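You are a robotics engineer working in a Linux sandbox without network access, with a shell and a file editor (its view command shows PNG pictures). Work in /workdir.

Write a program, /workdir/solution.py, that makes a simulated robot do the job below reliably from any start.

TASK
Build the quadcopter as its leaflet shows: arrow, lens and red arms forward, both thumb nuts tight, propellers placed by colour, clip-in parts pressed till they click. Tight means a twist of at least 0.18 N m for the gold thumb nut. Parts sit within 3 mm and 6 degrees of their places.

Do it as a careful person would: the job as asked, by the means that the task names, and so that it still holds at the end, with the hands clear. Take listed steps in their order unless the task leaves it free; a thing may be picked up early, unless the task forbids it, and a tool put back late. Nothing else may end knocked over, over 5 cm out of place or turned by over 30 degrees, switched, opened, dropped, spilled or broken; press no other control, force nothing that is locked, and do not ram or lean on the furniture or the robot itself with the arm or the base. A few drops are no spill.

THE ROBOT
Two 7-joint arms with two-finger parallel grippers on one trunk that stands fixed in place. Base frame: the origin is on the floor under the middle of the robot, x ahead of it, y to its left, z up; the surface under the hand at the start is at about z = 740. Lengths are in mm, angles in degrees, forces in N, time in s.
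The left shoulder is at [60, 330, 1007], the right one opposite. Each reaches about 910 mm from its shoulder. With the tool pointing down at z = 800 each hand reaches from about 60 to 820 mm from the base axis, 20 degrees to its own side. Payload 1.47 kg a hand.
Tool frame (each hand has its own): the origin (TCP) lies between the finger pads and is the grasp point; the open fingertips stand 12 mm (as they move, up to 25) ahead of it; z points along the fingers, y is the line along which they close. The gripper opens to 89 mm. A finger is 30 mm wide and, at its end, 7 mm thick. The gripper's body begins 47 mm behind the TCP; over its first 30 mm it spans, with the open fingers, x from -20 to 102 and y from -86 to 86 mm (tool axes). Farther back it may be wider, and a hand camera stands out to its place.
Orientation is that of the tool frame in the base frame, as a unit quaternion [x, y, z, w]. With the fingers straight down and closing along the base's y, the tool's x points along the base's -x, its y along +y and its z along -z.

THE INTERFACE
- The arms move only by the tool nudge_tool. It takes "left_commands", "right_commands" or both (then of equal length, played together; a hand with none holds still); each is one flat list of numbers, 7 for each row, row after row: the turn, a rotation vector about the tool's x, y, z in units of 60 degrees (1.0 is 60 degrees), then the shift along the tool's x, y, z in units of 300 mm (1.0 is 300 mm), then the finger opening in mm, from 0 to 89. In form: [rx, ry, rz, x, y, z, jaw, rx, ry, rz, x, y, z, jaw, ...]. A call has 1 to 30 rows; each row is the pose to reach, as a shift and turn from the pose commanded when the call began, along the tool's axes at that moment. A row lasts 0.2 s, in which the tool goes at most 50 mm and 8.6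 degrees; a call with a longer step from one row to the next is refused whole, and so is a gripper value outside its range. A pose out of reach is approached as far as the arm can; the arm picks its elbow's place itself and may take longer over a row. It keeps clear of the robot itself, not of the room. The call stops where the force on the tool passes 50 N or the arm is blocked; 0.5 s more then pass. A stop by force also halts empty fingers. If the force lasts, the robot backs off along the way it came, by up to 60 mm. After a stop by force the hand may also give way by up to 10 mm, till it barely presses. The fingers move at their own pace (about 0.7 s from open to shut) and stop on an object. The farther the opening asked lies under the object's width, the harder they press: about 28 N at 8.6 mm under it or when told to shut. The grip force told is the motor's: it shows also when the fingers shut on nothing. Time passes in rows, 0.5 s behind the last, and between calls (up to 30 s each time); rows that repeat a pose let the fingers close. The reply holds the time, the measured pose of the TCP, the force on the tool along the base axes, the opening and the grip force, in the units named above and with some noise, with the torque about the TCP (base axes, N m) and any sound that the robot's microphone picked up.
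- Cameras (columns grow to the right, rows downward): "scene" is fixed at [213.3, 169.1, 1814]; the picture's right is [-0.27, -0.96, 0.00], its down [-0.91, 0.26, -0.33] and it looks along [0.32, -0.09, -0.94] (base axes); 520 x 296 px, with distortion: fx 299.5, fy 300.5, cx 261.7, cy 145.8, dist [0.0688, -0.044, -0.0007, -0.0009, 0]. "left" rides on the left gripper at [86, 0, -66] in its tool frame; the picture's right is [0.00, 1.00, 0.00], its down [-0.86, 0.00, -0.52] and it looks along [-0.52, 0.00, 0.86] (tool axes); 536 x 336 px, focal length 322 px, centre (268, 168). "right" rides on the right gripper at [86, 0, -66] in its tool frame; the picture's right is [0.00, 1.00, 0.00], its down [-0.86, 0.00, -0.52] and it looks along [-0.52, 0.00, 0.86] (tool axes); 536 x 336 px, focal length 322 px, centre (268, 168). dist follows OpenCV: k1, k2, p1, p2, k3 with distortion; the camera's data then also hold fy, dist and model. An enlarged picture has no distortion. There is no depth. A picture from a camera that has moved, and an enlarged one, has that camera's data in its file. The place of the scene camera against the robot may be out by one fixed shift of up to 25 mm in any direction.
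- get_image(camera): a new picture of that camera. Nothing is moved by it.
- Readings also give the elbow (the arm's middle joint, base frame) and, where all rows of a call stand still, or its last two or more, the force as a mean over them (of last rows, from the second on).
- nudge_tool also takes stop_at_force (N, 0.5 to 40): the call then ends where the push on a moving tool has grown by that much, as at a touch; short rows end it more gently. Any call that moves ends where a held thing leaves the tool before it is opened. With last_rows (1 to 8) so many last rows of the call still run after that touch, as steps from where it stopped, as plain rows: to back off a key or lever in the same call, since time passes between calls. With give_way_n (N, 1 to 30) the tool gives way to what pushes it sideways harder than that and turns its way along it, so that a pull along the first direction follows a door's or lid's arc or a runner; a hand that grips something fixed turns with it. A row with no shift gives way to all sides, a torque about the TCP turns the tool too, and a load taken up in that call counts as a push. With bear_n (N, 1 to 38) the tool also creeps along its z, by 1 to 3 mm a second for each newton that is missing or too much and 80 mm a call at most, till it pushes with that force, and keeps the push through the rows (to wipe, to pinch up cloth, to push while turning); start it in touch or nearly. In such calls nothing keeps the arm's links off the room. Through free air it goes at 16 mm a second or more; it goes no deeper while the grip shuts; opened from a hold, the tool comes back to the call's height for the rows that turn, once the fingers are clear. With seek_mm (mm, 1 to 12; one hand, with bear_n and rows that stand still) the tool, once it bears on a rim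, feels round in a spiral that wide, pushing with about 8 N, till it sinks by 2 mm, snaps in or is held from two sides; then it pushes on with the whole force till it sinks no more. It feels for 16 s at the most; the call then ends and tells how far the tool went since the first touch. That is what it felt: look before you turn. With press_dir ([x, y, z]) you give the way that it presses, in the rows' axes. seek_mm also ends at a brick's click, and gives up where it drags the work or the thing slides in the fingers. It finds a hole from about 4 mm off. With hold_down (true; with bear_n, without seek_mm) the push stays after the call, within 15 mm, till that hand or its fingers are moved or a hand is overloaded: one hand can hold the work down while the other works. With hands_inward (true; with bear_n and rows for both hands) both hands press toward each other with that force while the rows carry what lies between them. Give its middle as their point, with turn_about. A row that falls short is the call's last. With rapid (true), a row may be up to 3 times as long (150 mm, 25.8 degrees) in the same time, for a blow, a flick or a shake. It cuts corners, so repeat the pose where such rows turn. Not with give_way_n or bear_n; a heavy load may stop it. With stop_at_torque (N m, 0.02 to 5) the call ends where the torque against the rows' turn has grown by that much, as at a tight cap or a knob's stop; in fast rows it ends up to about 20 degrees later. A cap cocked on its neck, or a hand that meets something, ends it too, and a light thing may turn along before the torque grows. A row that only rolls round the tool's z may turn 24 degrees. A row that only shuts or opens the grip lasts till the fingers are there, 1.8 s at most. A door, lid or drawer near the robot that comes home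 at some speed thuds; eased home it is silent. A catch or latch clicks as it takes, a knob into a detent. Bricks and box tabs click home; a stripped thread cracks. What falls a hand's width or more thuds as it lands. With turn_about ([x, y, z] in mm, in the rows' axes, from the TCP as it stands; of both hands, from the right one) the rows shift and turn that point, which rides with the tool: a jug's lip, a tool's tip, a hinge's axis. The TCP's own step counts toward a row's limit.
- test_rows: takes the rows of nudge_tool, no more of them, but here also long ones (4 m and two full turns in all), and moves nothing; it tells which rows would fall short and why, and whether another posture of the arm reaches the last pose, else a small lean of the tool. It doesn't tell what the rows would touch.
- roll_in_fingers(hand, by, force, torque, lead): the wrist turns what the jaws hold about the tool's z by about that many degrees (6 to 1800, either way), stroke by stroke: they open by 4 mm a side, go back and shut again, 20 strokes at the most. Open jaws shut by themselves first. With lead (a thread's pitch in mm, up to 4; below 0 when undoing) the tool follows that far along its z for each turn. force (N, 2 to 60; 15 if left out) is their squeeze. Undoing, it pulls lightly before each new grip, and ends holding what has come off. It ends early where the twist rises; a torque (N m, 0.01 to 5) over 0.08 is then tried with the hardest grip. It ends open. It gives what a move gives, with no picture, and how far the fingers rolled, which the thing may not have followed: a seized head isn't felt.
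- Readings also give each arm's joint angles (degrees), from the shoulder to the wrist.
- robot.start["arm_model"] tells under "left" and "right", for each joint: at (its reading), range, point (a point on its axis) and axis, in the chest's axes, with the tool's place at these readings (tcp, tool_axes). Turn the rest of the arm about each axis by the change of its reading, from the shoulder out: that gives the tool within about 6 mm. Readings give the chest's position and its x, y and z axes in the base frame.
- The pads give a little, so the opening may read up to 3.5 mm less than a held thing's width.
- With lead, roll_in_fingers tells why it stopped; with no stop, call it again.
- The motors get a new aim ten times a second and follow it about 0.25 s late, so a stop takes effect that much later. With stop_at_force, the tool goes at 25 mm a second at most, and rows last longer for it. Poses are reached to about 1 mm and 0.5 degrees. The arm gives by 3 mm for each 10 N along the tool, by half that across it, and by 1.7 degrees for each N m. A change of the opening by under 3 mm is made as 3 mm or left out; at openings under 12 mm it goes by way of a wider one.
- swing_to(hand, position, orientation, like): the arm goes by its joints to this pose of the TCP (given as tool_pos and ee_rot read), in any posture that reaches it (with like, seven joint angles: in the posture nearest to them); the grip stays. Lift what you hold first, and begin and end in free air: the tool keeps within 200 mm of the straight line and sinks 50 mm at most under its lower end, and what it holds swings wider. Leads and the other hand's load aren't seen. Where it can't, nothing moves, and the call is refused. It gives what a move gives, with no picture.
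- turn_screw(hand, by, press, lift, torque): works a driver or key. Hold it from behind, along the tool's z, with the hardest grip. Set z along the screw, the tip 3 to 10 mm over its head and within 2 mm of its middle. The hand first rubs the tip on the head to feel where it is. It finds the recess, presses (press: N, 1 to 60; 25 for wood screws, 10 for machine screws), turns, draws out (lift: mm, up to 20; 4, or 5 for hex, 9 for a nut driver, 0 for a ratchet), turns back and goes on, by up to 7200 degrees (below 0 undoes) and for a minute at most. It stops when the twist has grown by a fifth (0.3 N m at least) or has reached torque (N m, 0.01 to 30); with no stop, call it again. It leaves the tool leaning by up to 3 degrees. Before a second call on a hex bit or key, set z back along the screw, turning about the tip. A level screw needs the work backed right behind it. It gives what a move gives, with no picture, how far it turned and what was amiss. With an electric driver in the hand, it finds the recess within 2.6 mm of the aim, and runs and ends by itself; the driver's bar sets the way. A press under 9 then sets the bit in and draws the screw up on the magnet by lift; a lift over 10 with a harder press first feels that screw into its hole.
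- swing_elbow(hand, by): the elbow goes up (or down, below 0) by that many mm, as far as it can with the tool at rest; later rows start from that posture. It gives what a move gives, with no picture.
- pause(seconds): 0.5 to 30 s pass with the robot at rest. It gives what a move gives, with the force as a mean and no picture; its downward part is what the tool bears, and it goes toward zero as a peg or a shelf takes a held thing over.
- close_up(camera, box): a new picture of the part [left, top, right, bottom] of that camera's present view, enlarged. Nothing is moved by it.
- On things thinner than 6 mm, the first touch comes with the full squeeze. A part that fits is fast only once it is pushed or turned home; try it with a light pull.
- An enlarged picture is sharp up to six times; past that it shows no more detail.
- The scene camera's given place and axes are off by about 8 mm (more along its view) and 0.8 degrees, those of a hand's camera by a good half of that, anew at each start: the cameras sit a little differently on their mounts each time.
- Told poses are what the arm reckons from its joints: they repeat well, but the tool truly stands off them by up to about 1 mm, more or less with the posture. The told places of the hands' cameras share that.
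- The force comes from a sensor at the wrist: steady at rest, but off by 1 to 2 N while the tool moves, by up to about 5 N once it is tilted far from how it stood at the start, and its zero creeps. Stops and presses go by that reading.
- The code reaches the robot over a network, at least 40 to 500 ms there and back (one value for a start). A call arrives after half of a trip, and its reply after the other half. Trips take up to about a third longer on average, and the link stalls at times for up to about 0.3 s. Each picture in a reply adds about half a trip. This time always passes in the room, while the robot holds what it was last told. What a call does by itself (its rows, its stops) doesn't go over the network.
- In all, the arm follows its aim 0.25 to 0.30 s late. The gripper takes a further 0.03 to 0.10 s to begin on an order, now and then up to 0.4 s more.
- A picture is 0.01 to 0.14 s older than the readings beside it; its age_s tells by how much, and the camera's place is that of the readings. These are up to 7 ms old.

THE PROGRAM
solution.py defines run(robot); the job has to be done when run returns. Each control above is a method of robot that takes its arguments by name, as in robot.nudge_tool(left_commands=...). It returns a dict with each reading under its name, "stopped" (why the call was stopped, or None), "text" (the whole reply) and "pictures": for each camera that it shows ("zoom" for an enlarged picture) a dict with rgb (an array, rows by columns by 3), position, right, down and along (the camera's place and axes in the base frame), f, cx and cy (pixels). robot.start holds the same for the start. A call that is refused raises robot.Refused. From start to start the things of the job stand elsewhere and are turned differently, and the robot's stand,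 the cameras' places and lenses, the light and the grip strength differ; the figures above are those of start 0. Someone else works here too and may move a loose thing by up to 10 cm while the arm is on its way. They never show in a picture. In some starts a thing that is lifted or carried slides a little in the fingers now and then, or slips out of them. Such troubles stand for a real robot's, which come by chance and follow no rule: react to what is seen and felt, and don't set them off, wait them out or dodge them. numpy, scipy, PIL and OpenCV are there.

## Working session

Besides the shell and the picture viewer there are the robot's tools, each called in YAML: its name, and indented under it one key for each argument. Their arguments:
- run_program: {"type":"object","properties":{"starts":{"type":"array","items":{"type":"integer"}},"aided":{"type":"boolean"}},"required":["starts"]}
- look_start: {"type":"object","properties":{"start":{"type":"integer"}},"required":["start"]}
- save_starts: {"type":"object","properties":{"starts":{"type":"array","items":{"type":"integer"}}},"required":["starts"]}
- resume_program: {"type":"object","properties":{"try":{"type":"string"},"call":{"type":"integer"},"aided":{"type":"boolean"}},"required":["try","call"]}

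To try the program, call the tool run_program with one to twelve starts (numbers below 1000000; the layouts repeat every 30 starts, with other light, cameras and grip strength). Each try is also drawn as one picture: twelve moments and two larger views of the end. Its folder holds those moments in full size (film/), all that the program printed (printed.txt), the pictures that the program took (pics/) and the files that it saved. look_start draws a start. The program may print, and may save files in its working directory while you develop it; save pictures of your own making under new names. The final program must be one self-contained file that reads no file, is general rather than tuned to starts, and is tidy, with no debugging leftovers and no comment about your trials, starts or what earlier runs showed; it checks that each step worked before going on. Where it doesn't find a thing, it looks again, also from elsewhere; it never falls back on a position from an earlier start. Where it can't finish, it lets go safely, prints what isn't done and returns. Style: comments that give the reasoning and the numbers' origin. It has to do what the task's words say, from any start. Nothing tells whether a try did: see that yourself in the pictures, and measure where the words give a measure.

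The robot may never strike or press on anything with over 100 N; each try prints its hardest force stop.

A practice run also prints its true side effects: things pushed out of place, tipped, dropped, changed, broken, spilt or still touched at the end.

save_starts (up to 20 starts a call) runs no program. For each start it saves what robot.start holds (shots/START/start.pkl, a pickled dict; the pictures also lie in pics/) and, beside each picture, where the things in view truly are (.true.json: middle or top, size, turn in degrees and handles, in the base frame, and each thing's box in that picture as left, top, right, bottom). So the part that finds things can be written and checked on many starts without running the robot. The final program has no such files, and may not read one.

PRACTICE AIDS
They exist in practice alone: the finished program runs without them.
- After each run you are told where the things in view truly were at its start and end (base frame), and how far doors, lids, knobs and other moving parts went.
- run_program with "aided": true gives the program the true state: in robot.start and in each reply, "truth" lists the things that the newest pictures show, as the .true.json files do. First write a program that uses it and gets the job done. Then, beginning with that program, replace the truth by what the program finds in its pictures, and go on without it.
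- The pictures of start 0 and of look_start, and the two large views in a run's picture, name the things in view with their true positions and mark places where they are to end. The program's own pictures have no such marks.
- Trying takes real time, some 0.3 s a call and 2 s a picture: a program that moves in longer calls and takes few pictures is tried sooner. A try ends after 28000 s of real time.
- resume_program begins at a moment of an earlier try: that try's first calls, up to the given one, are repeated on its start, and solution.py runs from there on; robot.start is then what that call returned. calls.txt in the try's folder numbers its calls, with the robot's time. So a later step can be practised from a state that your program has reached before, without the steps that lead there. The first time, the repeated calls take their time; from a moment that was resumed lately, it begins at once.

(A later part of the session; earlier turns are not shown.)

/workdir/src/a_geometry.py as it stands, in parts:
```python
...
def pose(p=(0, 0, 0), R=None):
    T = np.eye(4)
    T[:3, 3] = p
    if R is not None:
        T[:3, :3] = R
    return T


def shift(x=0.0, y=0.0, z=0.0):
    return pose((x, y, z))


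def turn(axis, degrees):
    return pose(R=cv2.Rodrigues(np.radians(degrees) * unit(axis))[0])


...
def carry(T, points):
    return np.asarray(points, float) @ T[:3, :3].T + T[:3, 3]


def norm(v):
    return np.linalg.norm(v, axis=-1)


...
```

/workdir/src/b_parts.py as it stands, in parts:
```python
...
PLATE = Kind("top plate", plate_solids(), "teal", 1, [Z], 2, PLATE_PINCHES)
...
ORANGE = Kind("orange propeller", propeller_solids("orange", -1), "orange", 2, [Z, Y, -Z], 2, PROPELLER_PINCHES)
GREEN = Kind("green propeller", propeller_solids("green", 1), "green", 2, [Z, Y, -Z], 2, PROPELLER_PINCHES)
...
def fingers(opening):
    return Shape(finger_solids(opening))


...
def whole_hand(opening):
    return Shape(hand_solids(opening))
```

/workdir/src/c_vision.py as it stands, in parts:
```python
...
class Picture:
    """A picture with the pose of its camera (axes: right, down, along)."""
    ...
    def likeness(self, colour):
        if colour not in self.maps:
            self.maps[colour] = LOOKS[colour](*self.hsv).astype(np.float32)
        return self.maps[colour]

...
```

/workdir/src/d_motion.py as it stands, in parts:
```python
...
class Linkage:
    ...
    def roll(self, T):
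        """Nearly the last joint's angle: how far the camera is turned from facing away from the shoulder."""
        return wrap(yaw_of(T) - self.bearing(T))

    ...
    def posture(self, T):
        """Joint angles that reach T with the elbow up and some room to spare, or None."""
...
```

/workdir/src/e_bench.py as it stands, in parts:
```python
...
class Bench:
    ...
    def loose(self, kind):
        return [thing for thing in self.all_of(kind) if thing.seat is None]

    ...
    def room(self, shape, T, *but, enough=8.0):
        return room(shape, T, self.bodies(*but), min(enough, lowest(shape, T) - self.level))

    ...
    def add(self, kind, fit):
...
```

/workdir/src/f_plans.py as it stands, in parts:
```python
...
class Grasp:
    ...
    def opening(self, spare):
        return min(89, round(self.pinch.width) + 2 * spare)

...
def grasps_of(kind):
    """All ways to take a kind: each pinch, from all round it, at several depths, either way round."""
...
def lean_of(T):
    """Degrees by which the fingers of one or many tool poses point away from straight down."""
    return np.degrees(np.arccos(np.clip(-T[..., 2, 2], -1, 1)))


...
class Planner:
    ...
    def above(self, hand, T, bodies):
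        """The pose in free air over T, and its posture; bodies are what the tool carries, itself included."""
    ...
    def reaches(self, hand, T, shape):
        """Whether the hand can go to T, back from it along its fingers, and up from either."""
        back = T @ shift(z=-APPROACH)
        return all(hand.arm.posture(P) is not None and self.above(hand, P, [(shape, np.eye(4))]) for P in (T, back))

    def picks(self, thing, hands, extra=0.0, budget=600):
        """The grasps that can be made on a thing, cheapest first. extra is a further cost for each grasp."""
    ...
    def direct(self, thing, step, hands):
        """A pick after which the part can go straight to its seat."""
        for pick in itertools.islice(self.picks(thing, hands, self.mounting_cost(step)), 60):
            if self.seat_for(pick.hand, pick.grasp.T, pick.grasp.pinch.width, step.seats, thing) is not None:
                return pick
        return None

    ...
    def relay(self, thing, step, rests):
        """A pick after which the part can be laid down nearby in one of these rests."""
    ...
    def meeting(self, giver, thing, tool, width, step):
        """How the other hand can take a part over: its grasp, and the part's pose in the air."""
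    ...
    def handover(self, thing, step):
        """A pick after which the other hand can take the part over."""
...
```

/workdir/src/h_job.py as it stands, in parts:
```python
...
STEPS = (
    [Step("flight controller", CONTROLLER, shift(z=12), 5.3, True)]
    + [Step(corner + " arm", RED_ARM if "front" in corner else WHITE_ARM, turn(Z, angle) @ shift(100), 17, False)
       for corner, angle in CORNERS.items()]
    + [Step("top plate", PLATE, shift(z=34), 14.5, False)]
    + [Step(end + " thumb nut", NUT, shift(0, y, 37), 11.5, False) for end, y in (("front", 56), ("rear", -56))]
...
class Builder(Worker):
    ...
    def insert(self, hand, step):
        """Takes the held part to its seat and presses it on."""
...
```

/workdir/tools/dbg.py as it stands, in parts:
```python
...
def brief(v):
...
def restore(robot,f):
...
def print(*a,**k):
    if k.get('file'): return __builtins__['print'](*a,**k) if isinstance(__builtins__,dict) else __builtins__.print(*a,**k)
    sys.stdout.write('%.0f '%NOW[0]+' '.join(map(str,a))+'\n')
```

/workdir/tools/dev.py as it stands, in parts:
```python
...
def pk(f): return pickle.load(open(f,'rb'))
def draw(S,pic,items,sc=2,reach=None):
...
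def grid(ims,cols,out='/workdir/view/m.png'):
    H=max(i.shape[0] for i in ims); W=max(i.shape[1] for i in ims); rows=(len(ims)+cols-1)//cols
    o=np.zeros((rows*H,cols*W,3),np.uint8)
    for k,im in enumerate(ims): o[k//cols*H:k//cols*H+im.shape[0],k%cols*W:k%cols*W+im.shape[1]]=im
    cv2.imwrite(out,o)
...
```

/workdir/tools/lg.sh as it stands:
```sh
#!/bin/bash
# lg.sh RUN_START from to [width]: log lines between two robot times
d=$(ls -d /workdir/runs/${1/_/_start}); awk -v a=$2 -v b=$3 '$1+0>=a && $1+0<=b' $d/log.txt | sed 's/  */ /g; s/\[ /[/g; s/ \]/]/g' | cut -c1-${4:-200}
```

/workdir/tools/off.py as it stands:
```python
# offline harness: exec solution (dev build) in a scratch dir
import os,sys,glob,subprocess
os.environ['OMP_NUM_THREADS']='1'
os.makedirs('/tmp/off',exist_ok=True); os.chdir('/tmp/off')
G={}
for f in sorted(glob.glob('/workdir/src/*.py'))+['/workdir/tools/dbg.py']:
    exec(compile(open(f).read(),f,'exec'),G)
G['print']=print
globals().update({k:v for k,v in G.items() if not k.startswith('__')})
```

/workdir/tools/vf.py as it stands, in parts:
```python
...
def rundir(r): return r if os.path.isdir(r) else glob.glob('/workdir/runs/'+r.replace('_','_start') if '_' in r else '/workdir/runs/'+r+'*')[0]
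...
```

View /workdir/view/m.png

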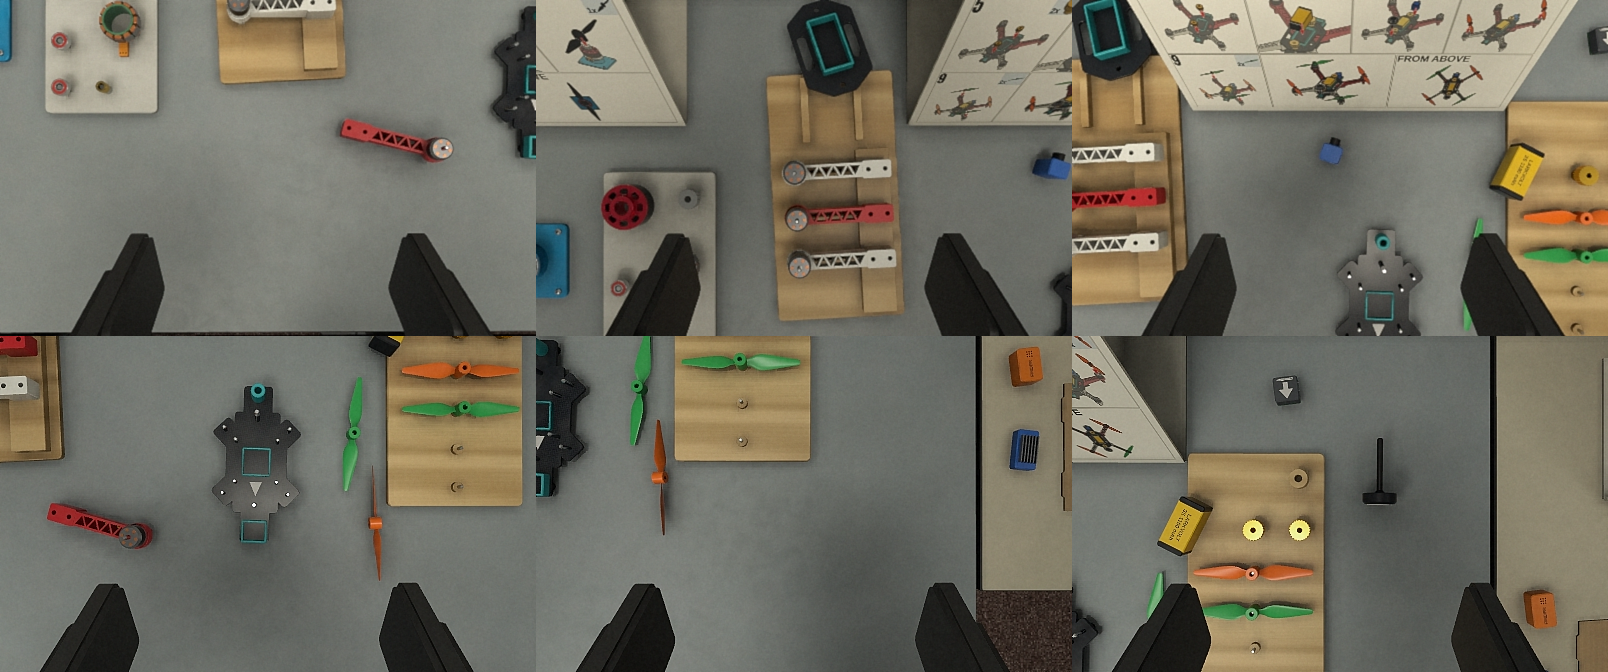

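```bash
cd /workdir && ls runs/017_start67/*.pkl | grep -v '/p[0-9]' | xargs -n1 basename | tr '\n' ' '; tools/lg.sh 017_67 470 486 200 | tail -12; cat > /tmp/a.py <<'EOF'
import sys; sys.path.insert(0,'/workdir/tools')
from off import *
b=restore(None,sorted(glob.glob('/workdir/runs/017_start67/s05*'))[0])
P=b.planner; t=b.bench.loose(PLATE)[0]; h=b.rig.left
import collections
c=collections.Counter()
for g in grasps_of(PLATE)[0]:
    T=t.T@g.T
    if lean_of(T)>80: continue
    if norm(carry(T,(0,0,-250))-h.shoulder)>722: c['stretch']+=1; continue
    if h.arm.posture(T) is None: c['posture']+=1; continue
    if not g.fits: c['fits']+=1; continue
    r=b.bench.room(g.shut,T,t,enough=5)
    if r<1.2:
        c['room']+=1
        if c['room']<5: print(g.pinch.middle,lean_of(T),r,room(g.shut,T,b.bench.leaflets))
        continue
    o=whole_hand(g.opening(5))
    if min(b.bench.room(o,T@shift(z=-k),t,enough=5) for k in(0,27))<1.2: c['open']+=1; continue
    if not P.reaches(h,T,o):
        c['reach']+=1
        if c['reach']<8: print('reach',g.pinch.middle,lean_of(T).round(),h.roll(T).round(),[ (h.arm.posture(Q) is not None, bool(P.above(h,Q,[(o,np.eye(4))]))) for Q in (T,T@shift(z=-55))])
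        continue
    c['ok']+=1
print(c)
for p in itertools.islice(P.picks(t,b.rig.hands),5): print(brief(p))
EOF
python3 /tmp/a.py
```

```text
fits.pkl s00_106.pkl s00_132.pkl s00_52.pkl s01_208.pkl s02_234.pkl s03_259.pkl s04_284.pkl s05_309.pkl s05_327.pkl s05_346.pkl s05_365.pkl s05_384.pkl s05_403.pkl s_hub_35.pkl s_look_118.pkl s_look_314.pkl s_look_333.pkl s_look_352.pkl s_look_371.pkl s_look_390.pkl s_look_91.pkl  471 fit quad [74] 0.83/929 d[0.5 -0.1 -0.3] r[0.2 -0.3 -0.1]
 471 fit white arm [74] 0.86/340 d[-0.8 -0.3 0.7] r[-0.1 1. 0.]
 471 mount(top plate) #309
 471 locate(top plate@[903.7 347.3 749.2] y107 t9, left) #309
 484 fit top plate [75, 76] 0.90/1170 d[0.7 0.9 2.] r[-0.6 0.9 -0.2]
 484 relay(top plate@[903. 347.7 751.3] y107 t8, top plate, [1]) -> None 
 484 handover(top plate@[903. 347.7 751.3] y107 t8, top plate) -> None 
 484 relay(top plate@[903. 347.7 751.3] y107 t8, top plate, [1]) -> None 
 484 TROUBLE the fingers can't get at the top plate in mount 
 484 empty_hands() #314
 484 look_again() #314
[0. 0. 9.] 36.45942637843427 -1.224334716796875 -1.224334716796875
[0. 0. 9.] 36.45942637843427 -1.224334716796875 -1.224334716796875
[0. 0. 9.] 36.45942637843427 -1.546875 -1.546875
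[0. 0. 9.] 36.45942637843427 -1.546875 -1.546875
Counter({'stretch': 1386, 'fits': 276, 'room': 25, 'posture': 20, 'open': 3})
```

```bash
cd /workdir && cat > /tmp/a.py <<'EOF'
import sys; sys.path.insert(0,'/workdir/tools')
from off import *
def gb(g): return 'G(mid%s ac%s w%.0f p%s z%s cost%.1f)'%(g.pinch.middle,g.pinch.across,g.pinch.width,g.T[:3,3],g.T[:3,2],g.cost)
for f,kind,step in (('017_start67/s05_309',ORANGE,STEPS[11]),('017_start62/s14_665',GREEN,STEPS[14])):
    b=restore(None,'/workdir/runs/%s.pkl'%f); P=b.planner
    for t in b.bench.loose(kind):
        if f.startswith('017_start62'): t.T=pose((599.6,-238.8,754.6))@turn(Z,-83)@turn(X,180)
        print(brief(t))
        d=P.direct(t,step,b.rig.hands); print(' direct',brief(d))
        if d: continue
        r=P.relay(t,step,kind.rests[:1]); print(' relay',brief(r), r and gb(r.grasp))
        h=P.handover(t,step); print(' handover',brief(h),gb(h.grasp))
        m=P.meeting(h.hand,t,h.grasp.T,h.grasp.pinch.width,step); print('   ',gb(m[0]))
        seen=set()
        for p in itertools.islice(P.picks(t,b.rig.hands),300):
            k=(id(p.grasp.pinch),round(p.grasp.cost,1))
            if k in seen: continue
            seen.add(k)
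            m=P.meeting(p.hand,t,p.grasp.T,p.grasp.pinch.width,step)
            print('  ',p.hand.name,gb(p.grasp),'%.1f'%p.cost,'->',m and gb(m[0]))
EOF
python3 /tmp/a.py; grep -n "hand_over" runs/012*/log.txt | head
```

```text
orange propeller@[ 657.5 -275.3  755. ] y90 t0
 direct Pick(right w16 mid[0.  0.  7.3] lean0 inpart0 roll85 spare8 cost1.2)
orange propeller@[ 460.5 -174.1  750.2] y-177 t96
 direct None
 relay None None
 handover Pick(right w14 mid[0.  0.  7.3] lean6 inpart90 roll-23 spare8 cost2.5) G(mid[0.  0.  7.3] ac[0. 0. 1.] w14 p[ 0.  19.4  7.3] z[-0. -1.  0.] cost1.1)
    G(mid[-33.    0.    5.2] ac[0. 1. 0.] w18 p[-43.2   0.   18.5] z[ 0.6  0.  -0.8] cost2.1)
   right G(mid[0.  0.  7.3] ac[0. 0. 1.] w14 p[ 0.  19.4  7.3] z[-0. -1.  0.] cost1.1) 2.5 -> G(mid[-33.    0.    5.2] ac[0. 1. 0.] w18 p[-43.2   0.   18.5] z[ 0.6  0.  -0.8] cost2.1)
   right G(mid[0.  0.  7.3] ac[0. 0. 1.] w14 p[ 0.  22.2  7.3] z[-0. -1.  0.] cost2.0) 2.6 -> G(mid[-33.    0.    5.2] ac[0. 1. 0.] w18 p[-43.2   0.   18.5] z[ 0.6  0.  -0.8] cost2.1)
   right G(mid[45.   0.   5.2] ac[0. 0. 1.] w5 p[47.7 20.5  5.2] z[-0.1 -1.   0. ] cost2.1) 3.2 -> G(mid[0.  0.  7.3] ac[0. 1. 0.] w16 p[ 0.   0.  24.2] z[ 0.  0. -1.] cost0.0)
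   right G(mid[0.  0.  7.3] ac[0. 0. 1.] w14 p[ 0.  24.4  7.3] z[-0. -1.  0.] cost2.6) 3.3 -> G(mid[-33.    0.    5.2] ac[0. 1. 0.] w18 p[-43.2   0.   18.5] z[ 0.6  0.  -0.8] cost2.1)
   right G(mid[45.   0.   5.2] ac[0. 0. 1.] w5 p[48.1 23.3  5.2] z[-0.1 -1.   0. ] cost3.0) 3.6 -> G(mid[0.  0.  7.3] ac[0. 1. 0.] w16 p[ 0.   0.  24.2] z[ 0.  0. -1.] cost0.0)
   right G(mid[0.  0.  7.3] ac[0. 0. 1.] w14 p[ 0.  25.9  7.3] z[-0. -1.  0.] cost3.1) 3.8 -> G(mid[-33.    0.    5.2] ac[0. 1. 0.] w18 p[-43.2   0.   18.5] z[ 0.6  0.  -0.8] cost2.1)
   right G(mid[-45.    0.    5.2] ac[0. 0. 1.] w5 p[-47.7  20.5   5.2] z[ 0.1 -1.   0. ] cost2.1) 4.2 -> G(mid[0.  0.  7.3] ac[0. 1. 0.] w16 p[ 0.   0.  24.2] z[ 0.  0. -1.] cost0.0)
   right G(mid[45.   0.   5.2] ac[0. 0. 1.] w5 p[45.  24.2  5.2] z[-0. -1.  0.] cost3.6) 4.3 -> G(mid[0.  0.  7.3] ac[0. 1. 0.] w16 p[ 0.   0.  24.2] z[ 0.  0. -1.] cost0.0)
   right G(mid[-45.    0.    5.2] ac[0. 0. 1.] w5 p[-48.1  23.3   5.2] z[ 0.1 -1.   0. ] cost3.0) 4.7 -> G(mid[0.  0.  7.3] ac[0. 1. 0.] w16 p[ 0.   0.  24.2] z[ 0.  0. -1.] cost0.0)
   right G(mid[45.   0.   5.2] ac[0. 0. 1.] w5 p[45.  25.7  5.2] z[-0. -1.  0.] cost4.1) 4.7 -> G(mid[0.  0.  7.3] ac[0. 1. 0.] w16 p[ 0.   0.  24.2] z[ 0.  0. -1.] cost0.0)
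   right G(mid[-45.    0.    5.2] ac[0. 0. 1.] w5 p[-45.   24.2   5.2] z[-0. -1.  0.] cost3.6) 4.9 -> G(mid[0.  0.  7.3] ac[0. 1. 0.] w16 p[ 0.   0.  24.2] z[ 0.  0. -1.] cost0.0)
   right G(mid[-45.    0.    5.2] ac[0. 0. 1.] w5 p[-45.   25.7   5.2] z[-0. -1.  0.] cost4.1) 5.0 -> G(mid[0.  0.  7.3] ac[0. 1. 0.] w16 p[ 0.   0.  24.2] z[ 0.  0. -1.] cost0.0)
green propeller@[ 599.6 -238.8  754.6] y-83 t180
 direct None
 relay None None
 handover Pick(right w16 mid[0.  0.  7.3] lean0 inpart180 roll87 spare8 cost1.5) G(mid[0.  0.  7.3] ac[0. 1. 0.] w16 p[  0.    0.  -13.1] z[-0.  0.  1.] cost0.1)
    G(mid[-33.    0.    5.2] ac[0. 1. 0.] w18 p[-45.    0.   17.3] z[ 0.7  0.  -0.7] cost2.1)
   right G(mid[0.  0.  7.3] ac[0. 1. 0.] w16 p[  0.    0.  -13.1] z[-0.  0.  1.] cost0.1) 1.5 -> G(mid[-33.    0.    5.2] ac[0. 1. 0.] w18 p[-45.    0.   17.3] z[ 0.7  0.  -0.7] cost2.1)
   right G(mid[0.  0.  7.3] ac[0. 1. 0.] w16 p[  0.    0.  -15.9] z[-0.  0.  1.] cost1.0) 1.8 -> G(mid[-33.    0.    5.2] ac[0. 1. 0.] w18 p[-45.    0.   17.3] z[ 0.7  0.  -0.7] cost2.1)
   right G(mid[0.  0.  7.3] ac[0. 1. 0.] w16 p[  0.    0.  -18.1] z[-0.  0.  1.] cost1.6) 2.5 -> G(mid[0.  0.  7.3] ac[0. 1. 0.] w16 p[ 0.   0.  34.2] z[ 0.  0. -1.] cost2.1)
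   right G(mid[0.  0.  7.3] ac[0. 1. 0.] w16 p[  0.    0.  -19.6] z[-0.  0.  1.] cost2.1) 2.9 -> G(mid[0.  0.  7.3] ac[0. 1. 0.] w16 p[ 0.   0.  32.7] z[ 0.  0. -1.] cost1.6)
   right G(mid[-33.    0.    5.2] ac[0. 1. 0.] w18 p[-33.   0. -12.] z[-0.  0.  1.] cost3.0) 4.6 -> G(mid[0.  0.  7.3] ac[0. 1. 0.] w16 p[ 0.   0.  24.2] z[ 0.  0. -1.] cost0.0)
   right G(mid[-33.    0.    5.2] ac[0. 1. 0.] w18 p[-33.    0.  -14.2] z[-0.  0.  1.] cost3.6) 4.7 -> G(mid[0.  0.  7.3] ac[0. 1. 0.] w16 p[ 0.   0.  24.2] z[ 0.  0. -1.] cost0.0)
   right G(mid[-33.    0.    5.2] ac[0. 1. 0.] w18 p[-33.    0.  -15.7] z[-0.  0.  1.] cost4.1) 4.9 -> G(mid[0.  0.  7.3] ac[0. 1. 0.] w16 p[ 0.   0.  24.2] z[ 0.  0. -1.] cost0.0)
```

```bash
cd /workdir && cat > /tmp/a.py <<'EOF'
import sys; sys.path.insert(0,'/workdir/tools')
from off import *
import dev
def pic(run,n):
    d=pickle.load(open('/workdir/runs/%s/p%03d.pkl'%(run,n),'rb'))
    p=Picture(dict(d['data'],rgb=cv2.imdecode(d['jpg'],1)),d['correction'],d['grey']); p.opening=d['opening']; p.hands=[(fingers(round(p.opening)),p.tool)]; p.n=n; return p
ims=[]
for n in (114,115,116,122):
    p=pic('017_start62',n); print(n,p.opening)
    ims.append(dev.draw(G,p,[],1))
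dev.grid(ims,2)
EOF
python3 /tmp/a.py
```

```text
114 30.0
115 18.1
116 1.5
122 1.5
```

View /workdir/view/m.png

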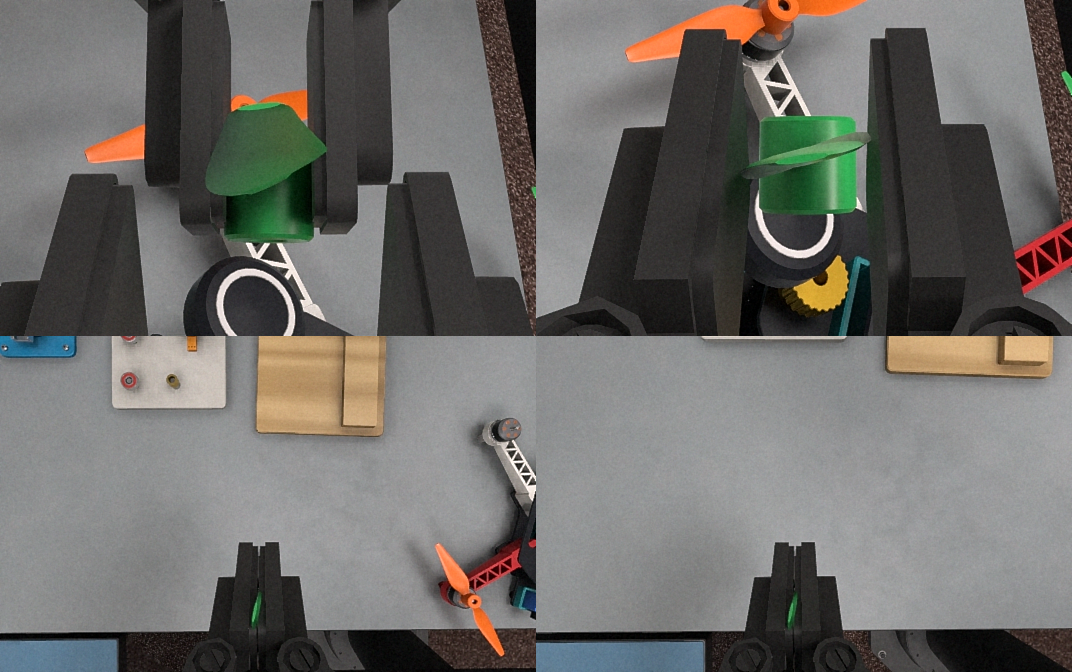

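```bash
cd /workdir && tools/lg.sh 017_60 860 1100 200 | grep -v "fit \(red\|white\|orange\|green\|GPS\|nose\|batt\|quad\)" | cut -c1-210; grep -h ROLL runs/017*/log.txt | cut -c1-250
```

```text
 868 mount(rear thumb nut) #380
 868 locate(thumb nut@[749.8 -423.8 759.2] y180 t179, right) #380
 874 fit thumb nut [97, 98] 0.58/117 d[-0.8 0. -2.6] r[0. 0.9 1.5]
 874 recognise thumb nut ('0.18/16', '[766.9 -423.7 752.5] y20 t87')
 874 relay -> None 
 874 handover -> Pick(right w16 mid[0. 0. 5.5] lean1 inpart180 roll6 spare8 cost2.2) 
 874 take(Pick(right w16 mid[0. 0. 5.5] lean1 inpart180 roll6 spare8 cost2.2), [2]) #384
 879 fit thumb nut [99] 0.92/97 d[-0.2 0. 0.4] r[-0.5 0.2 0.]
 879 fit thumb nut [97, 98, 99] 0.66/204 d[-0. -0.1 0.3] r[-0.3 -0.1 0.2]
 888 #391 nudge_tool stopped in row 3 (right hand): the held thing left the tool; the commanded pose is now the measured one F [-0.1 0.1 0.3] open 0.0
 888 TROUBLE the thumb nut slipped out of the fingers in take 
 888 empty_hands() #391
 888 look_again() #391
 914 stock [100, 101, 102, 103, 104, 105] orange propeller [507. -224. 755.]0.92; orange propeller [663. -269. 759.]0.77; green propeller [614. -265. 760.]0.79; battery [829. -232. 760.]0.64; nose cam
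 914 mount(rear thumb nut) #405
 914 locate(thumb nut@[668.6 -482.1 759.7] y-179 t179, right) #405
 923 fit thumb nut [106, 107] 0.47/100 d[1.8 -0.4 4.8] r[-0.3 0. -0.4]
 923 recognise thumb nut ('0.15/14', '[686. -483.1 752.] y16 t87')
 923 relay -> None 
 923 handover -> Pick(right w16 mid[0. 0. 5.5] lean0 inpart180 roll0 spare8 cost2.1) 
 923 take(Pick(right w16 mid[0. 0. 5.5] lean0 inpart180 roll0 spare8 cost2.1), [2]) #409
 927 fit thumb nut [108] 0.92/98 d[-0.4 2.5 -1.7] r[0.1 -0.8 -0.1]
 927 fit thumb nut [106, 107, 108] 0.31/98 d[0. 0. 0.] r[0. 0.1 -0.]
 936 TROUBLE the fingers didn't close on the thumb nut as they should in take 
 936 empty_hands() #416
 938 look_again() #417
 964 fit thumb nut [114] 1.00/105 d[-0.5 -2.3 -0.3] r[0.8 -0.4 -0.]
 964 stock [109, 110, 111, 112, 113, 114] orange propeller [507. -224. 755.]0.92; orange propeller [663. -269. 759.]0.77; green propeller [614. -265. 760.]0.79; battery [829. -232. 760.]0.64; nose cam
 964 mount(rear thumb nut) #431
 964 locate(thumb nut@[666.7 -482.6 754.9] y-179 t180, right) #431
 971 fit thumb nut [115, 116] 0.48/102 d[-1.7 -0.6 -4.5] r[-0.1 0.2 -0.]
 971 recognise thumb nut ('0.16/13', '[685.4 -484.3 752.2] y9 t89')
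 971 relay -> None 
 971 handover -> Pick(right w16 mid[0. 0. 5.5] lean1 inpart180 roll-30 spare8 cost2.2) 
 971 take(Pick(right w16 mid[0. 0. 5.5] lean1 inpart180 roll-30 spare8 cost2.2), [2]) #435
 977 fit thumb nut [117] 0.92/100 d[-0.4 1.1 -0.5] r[-0.5 -0.2 -0.]
 977 fit thumb nut [115, 116, 117] 0.67/214 d[-0.9 0.4 -1.9] r[-0.4 0.2 -0.1]
 986 fit thumb nut [118] 0.72/44 d[-0.1 -0.4 -0.5] r[-0.8 -0.6 -0.3]
 986 hand_over(right, rear thumb nut) #443
 986 meeting -> None 
 986 TROUBLE the thumb nut can't be handed over in hand_over 
 986 empty_hands() #443
 986 put_down(right, [410. -240. 761.] y-120 t180) #443
 998 look_again() #448
1027 fit thumb nut [123, 122] 0.91/188 d[0.8 0.2 -1.2] r[-0.6 -0.7 0.1]
1027 stock [119, 120, 121, 122, 123, 124] orange propeller [507. -224. 755.]0.92; orange propeller [663. -269. 759.]0.77; green propeller [614. -265. 760.]0.79; battery [829. -232. 760.]0.64; nose cam
1027 mount(rear thumb nut) #463
1027 locate(thumb nut@[410.1 -239.7 761.7] y-120 t180, right) #463
1035 fit thumb nut [125, 126] 0.82/172 d[0.2 0.1 -0.1] r[-0.5 0.7 0.]
1035 recognise thumb nut ('0.82/164', '[410. -239.8 761.8] y-179 t179')
1035 relay -> None 
1035 handover -> Pick(right w16 mid[0. 0. 5.5] lean1 inpart180 roll1 spare8 cost1.9) 1.6s
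1035 take(Pick(right w16 mid[0. 0. 5.5] lean1 inpart180 roll1 spare8 cost1.9), [2]) #467
1042 fit thumb nut [127] 0.94/102 d[0. 0. 0.3] r[-0.1 0.1 0.]
1042 fit thumb nut [125, 126, 127] 0.85/273 d[-0. -0. 0.1] r[-0.1 -0. -0.2]
1051 fit thumb nut [128] 0.89/56 d[0.5 0.4 0.7] r[0.1 0.2 -0.1]
1051 hand_over(right, rear thumb nut) #475
1051 meeting -> (, [540. 0. 1000.] y-0 t90) 
1051 #476 swing_to REFUSED it found no way there; nothing moved
1058 fit thumb nut [129] 0.98/62 d[0. 0.1 0.2] r[0.6 -0.1 -0.1]
1066 fit thumb nut [130] 0.78/80 d[0.9 -0.7 -1.] r[0.3 0.6 -0.1]
1081 fit thumb nut [131] 0.71/54 d[0.1 -0. -0.9] r[0.1 -0. -0.]
1081 insert(left, rear thumb nut) #490
1086 fit thumb nut [132] 0.94/71 d[0.4 0.3 0.1] r[0.4 -0.9 -0.]
 757   ROLL d[-0.4 -0.3 -2.5] r[ -1.3  -0.3 159.9] [-0.01, 0.01, 0.0] None [ 0.2 -0.8  0.5] 1060.0
 818   ROLL d[ 0.4 -1.2 -0.7] r[  0.1   0.2 149.9] [0.01, 0.02, 0.01] None [ 0.  -1.1  0.1] 1950.0
 856   ROLL d[ 2.5 -1.6  0.2] r[-0.2  0.2 79. ] [0.0, 0.0, 0.01] the twist at the wrist rose to the torque asked for [-0.3 -2.2  0.3] 2231.0
1234   ROLL d[ 1.4  0.7 -0.7] r[   0.4    1.1 -170.1] [0.22, -0.02, -0.01] None [ 0.  -0.6  0.3] 1090.0
1296   ROLL d[ 0.2  0.5 -0.4] r[   1.1    0.5 -169.9] [0.19, -0.04, 0.0] None [-3.  -2.9  4.9] 1820.0
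1332   ROLL d[ 0.7  0.2 -0.2] r[  0.1  -1.2 101.6] [0.19, -0.05, 0.01] the twist at the wrist rose to the torque asked for [-0.4  0.1  0.4] 2080.0
 560   ROLL d[ 0.2 -0.6 -2.2] r[  0.4   0.5 150.5] [-0.01, 0.02, 0.01] None [-0.2 -0.5  0.7] 1050.0
 630   ROLL d[-1.8 -0.4  0.9] r[  0.5   0.4 150.9] [-0.01, 0.02, 0.01] None [-2.  -0.7  0.6] 2130.0
 655   ROLL d[-1.  -0.4  1.3] r[-0.4  0.6 44.2] [0.02, -0.02, 0.01] the twist at the wrist rose to the torque asked for [ 0.  -0.9  0.6] 2229.0
 820   ROLL d[ 0.   1.  -1.8] r[ -1.2  -0.9 160.2] [0.0, 0.04, 0.01] None [-0.3 -1.4  0.4] 1060.0
 880   ROLL d[-1.   1.1 -0.5] r[ -0.3  -1.1 160.9] [-0.01, 0.06, 0.0] None [-0.2 -1.1  0.7] 1960.0
 916   ROLL d[-0.6  0.9 -0. ] r[ 0.7 -0.5 34.7] [0.0, 0.05, 0.0] the twist at the wrist rose to the torque asked for [ 0.  -1.2  1.7] 2207.0
 486   ROLL d[ 0.5  0.5 -3.4] r[  0.1  -0.3 160.7] [0.08, 0.05, -0.01] None [-0.8 -0.4  0. ] 1060.0
 546   ROLL d[-0.2  0.4 -1.3] r[  0.4   0.4 161.1] [0.11, 0.02, 0.0] None [-0.1 -0.3 -0.2] 1960.0
 581   ROLL d[ 0.5  0.3 -0.6] r[-0.2  0.3 29. ] [0.11, 0.0, 0.01] the twist at the wrist rose to the torque asked for [ 0.3 -1.5 -0.1] 2221.0
 739   ROLL d[-1.8  0.6 -2.2] r[   0.6    0.8 -169.7] [0.1, -0.05, 0.0] None [ 0.1 -0.7 -0.3] 1090.0
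 799   ROLL d[-2.6  1.4 -0.2] r[   0.4    1.3 -169.3] [0.11, -0.03, 0.0] None [ 0.1 -0.6 -0.4] 1990.0
 825   ROLL d[-3.3  1.8  0.3] r[  0.1  -1.1 150.3] [0.09, 0.0, 0.0] it turns too hard, or the strokes slip, at about 0.24 N m [ 0.1 -0.4  0.2] 2130.0
 890   ROLL d[0.8 0.8 0.4] r[-0.1  0.3 20.4] [0.1, 0.0, 0.01] the twist at the wrist rose to the torque asked for [0.4 0.5 0.7] 2140.0
```

```bash
cd /workdir && cat tools/vf.py | head -40; python3 tools/vf.py 017_60 97:thumb 98:thumb 106:thumb 107:thumb 108:thumb 125:thumb -c 3 -s 1
```

```text
# vf.py RUNDIR PICNUM[:kindprefix]... [-r refit] [-s scale] [-c cols] [-n no overlay]: shows the last fit that used each picture
import sys; sys.path.insert(0,'/workdir/tools')
from dev import *
S=load_src(); KN={k.name:k for k in S['PARTS']+S['BOARDS']}
def pic(run,n):
    d=pk('%s/p%03d.pkl'%(run,n)); data=dict(d['data'],rgb=cv2.imdecode(np.frombuffer(d['jpg'],np.uint8),1))
    p=S['Picture'](data,d['correction'],d['grey']); p.n=n; p.hands=[(S['fingers'](round(d['opening'])),p.tool)]; return p
def unpack(L): return [(KN[s].shape if isinstance(s,str) else S['Shape'](s),T) for s,T in L]
def fits(run):
    f=open(run+'/fits.pkl','rb'); L=[]
    while True:
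        try: L.append(pickle.load(f))
        except Exception: return L
def pics_of(run,F):
    L=[]
    for n,cam,hands,bl in F['pics']:
        p=pic(run,n); p.camera=cam; p.hands=unpack(hands); p.blockers=unpack(bl); L.append(p)
    return L
def rel(A,B):
    v=S['twist'](S['inv'](A)@B); return 'd%s r%s'%(v[3:].round(1),np.degrees(v[:3]).round(1))
def rundir(r): return r if os.path.isdir(r) else glob.glob('/workdir/runs/'+r.replace('_','_start') if '_' in r else '/workdir/runs/'+r+'*')[0]
if __name__=='__main__':
    a=sys.argv[1:]; opt=lambda k,d:(lambda i:(a.pop(i),float(a.pop(i)))[1])(a.index(k)) if k in a else d
    flag=lambda k:(a.remove(k) or True) if k in a else False
    sc=opt('-s',1.4); cols=int(opt('-c',2)); refit=flag('-r'); no=flag('-n')
    run=rundir(a[0]); FS=fits(run); ims=[]
    for w in a[1:]:
        n,_,k=w.partition(':'); n=int(n)
        c=[F for F in FS if n in [q[0] for q in F['pics']] and F['kind'].startswith(k)]
        if not c or no: p=pic(run,n); ims.append(draw(S,p,[],sc)); continue
        F=c[0 if refit else -1]; P=pics_of(run,F); T=F['out']; sh=KN[F['kind']].shape if F['kind'] in KN else S['Shape'](F['solids'])
        if refit:
            f=S['fit_pose'](sh,F['T'],P,F['prior'],F['reaches']); T=f.T; print(n,F['kind'],'%.2f/%.0f'%(f.share,f.matched),rel(F['T'],T))
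        ims.append(draw(S,[p for p in P if p.n==n][0],[(sh,T)],sc,1.5))
    grid(ims,cols)
```

View /workdir/view/m.png

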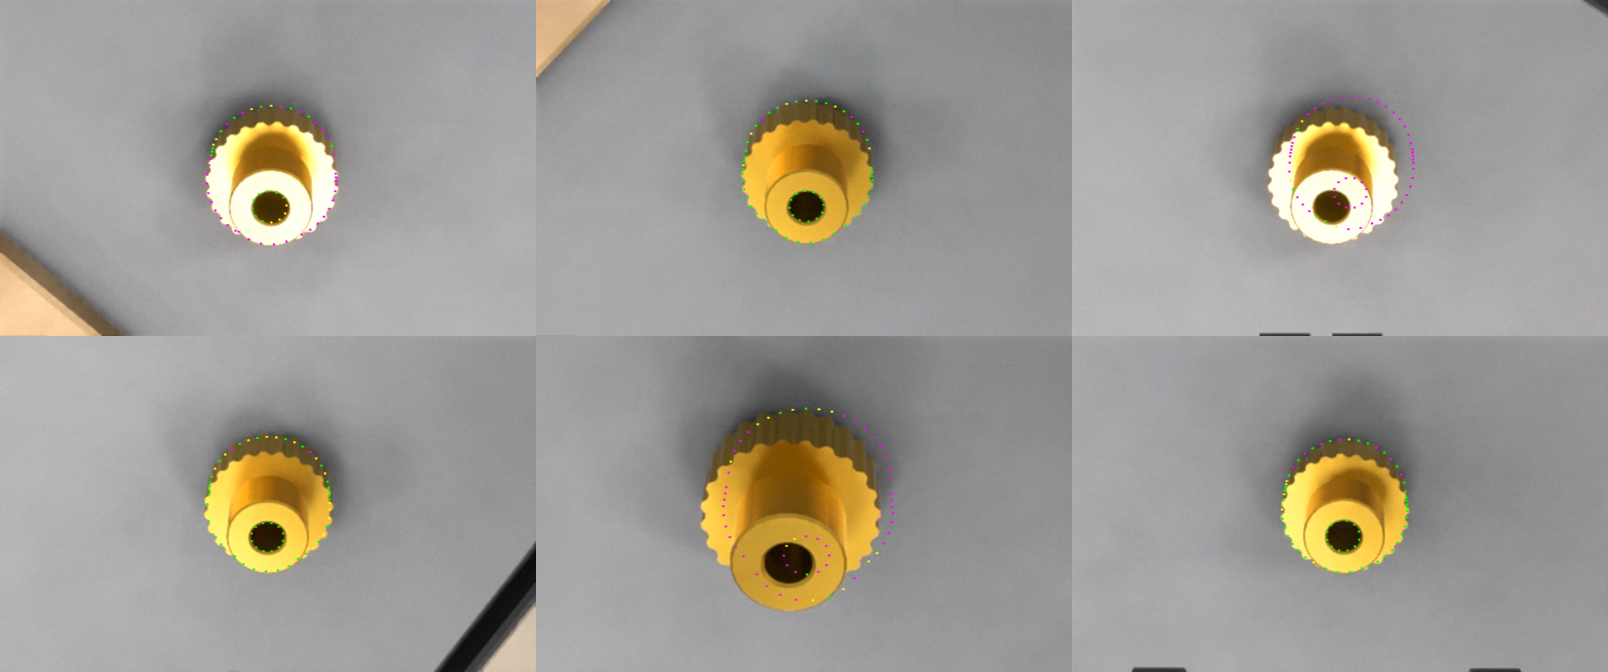

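```bash
cd /workdir && cat > /tmp/a.py <<'EOF'
import sys; sys.path.insert(0,'/workdir/tools')
from vf import *
run=rundir('017_60')
for n,pts in ((97,[(222,190),(245,215),(270,235),(320,190)]),(106,[(212,180),(260,230),(310,175)]),(125,[(232,180),(272,228)])):
    p=pic(run,n)
    for x,y in pts: print(n,p.raw[y,x],[round(float(c[y,x]),2) for c in p.hsv],p.likeness('gold')[y,x])
print(p.raw[10,10])
# how often is anything else clipped?
import collections
for r in ('017_60','017_62','017_67','017_69'):
    run=rundir(r); out=[]
    for n in range(1,7):
        p=pic(run,n); m=(p.raw[...,:2].min(2)>=248); out.append((int(m.sum()),np.median(p.raw[m],0) if m.any() else None))
    print(r,pk(run+'/p020.pkl')['grey'],out)
EOF
python3 /tmp/a.py
```

```text
97 [255 255 245] [25.77, 0.15, 1.99] 0.0
97 [254 253 241] [27.84, 0.16, 1.99] 0.0
97 [255 255 244] [27.43, 0.16, 1.99] 0.0
97 [255 255 252] [20.03, 0.13, 1.99] 0.0
106 [254 254 248] [22.39, 0.14, 1.99] 0.0
106 [255 255 249] [22.69, 0.14, 1.99] 0.0
106 [255 255 246] [26.39, 0.15, 1.99] 0.0
125 [253 236 112] [45.12, 0.62, 1.95] 1.0
125 [250 227 100] [44.62, 0.65, 1.95] 1.0
[151 164 172]
017_60 [142. 159. 169.] [(437, array([250., 255., 255.])), (5, array([255., 255., 255.])), (48, array([251., 255., 255.])), (0, None), (57, array([251., 255., 255.])), (0, None)]
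017_62 [113. 119. 117.] [(1, array([251., 248., 243.])), (19, array([255., 252., 247.])), (1, array([253., 254., 250.])), (14, array([251. , 250. , 249.5])), (0, None), (235, array([255., 251., 161.]))]
017_67 [109. 113. 105.] [(2, array([255. , 250.5, 244.5])), (0, None), (8, array([255. , 253.5, 251. ])), (32, array([255., 255., 255.])), (1, array([253., 248., 236.])), (66, array([255., 250., 171.]))]
017_69 [122. 120. 113.] [(0, None), (0, None), (0, None), (0, None), (0, None), (10, array([255. , 248.5, 126.5]))]
```

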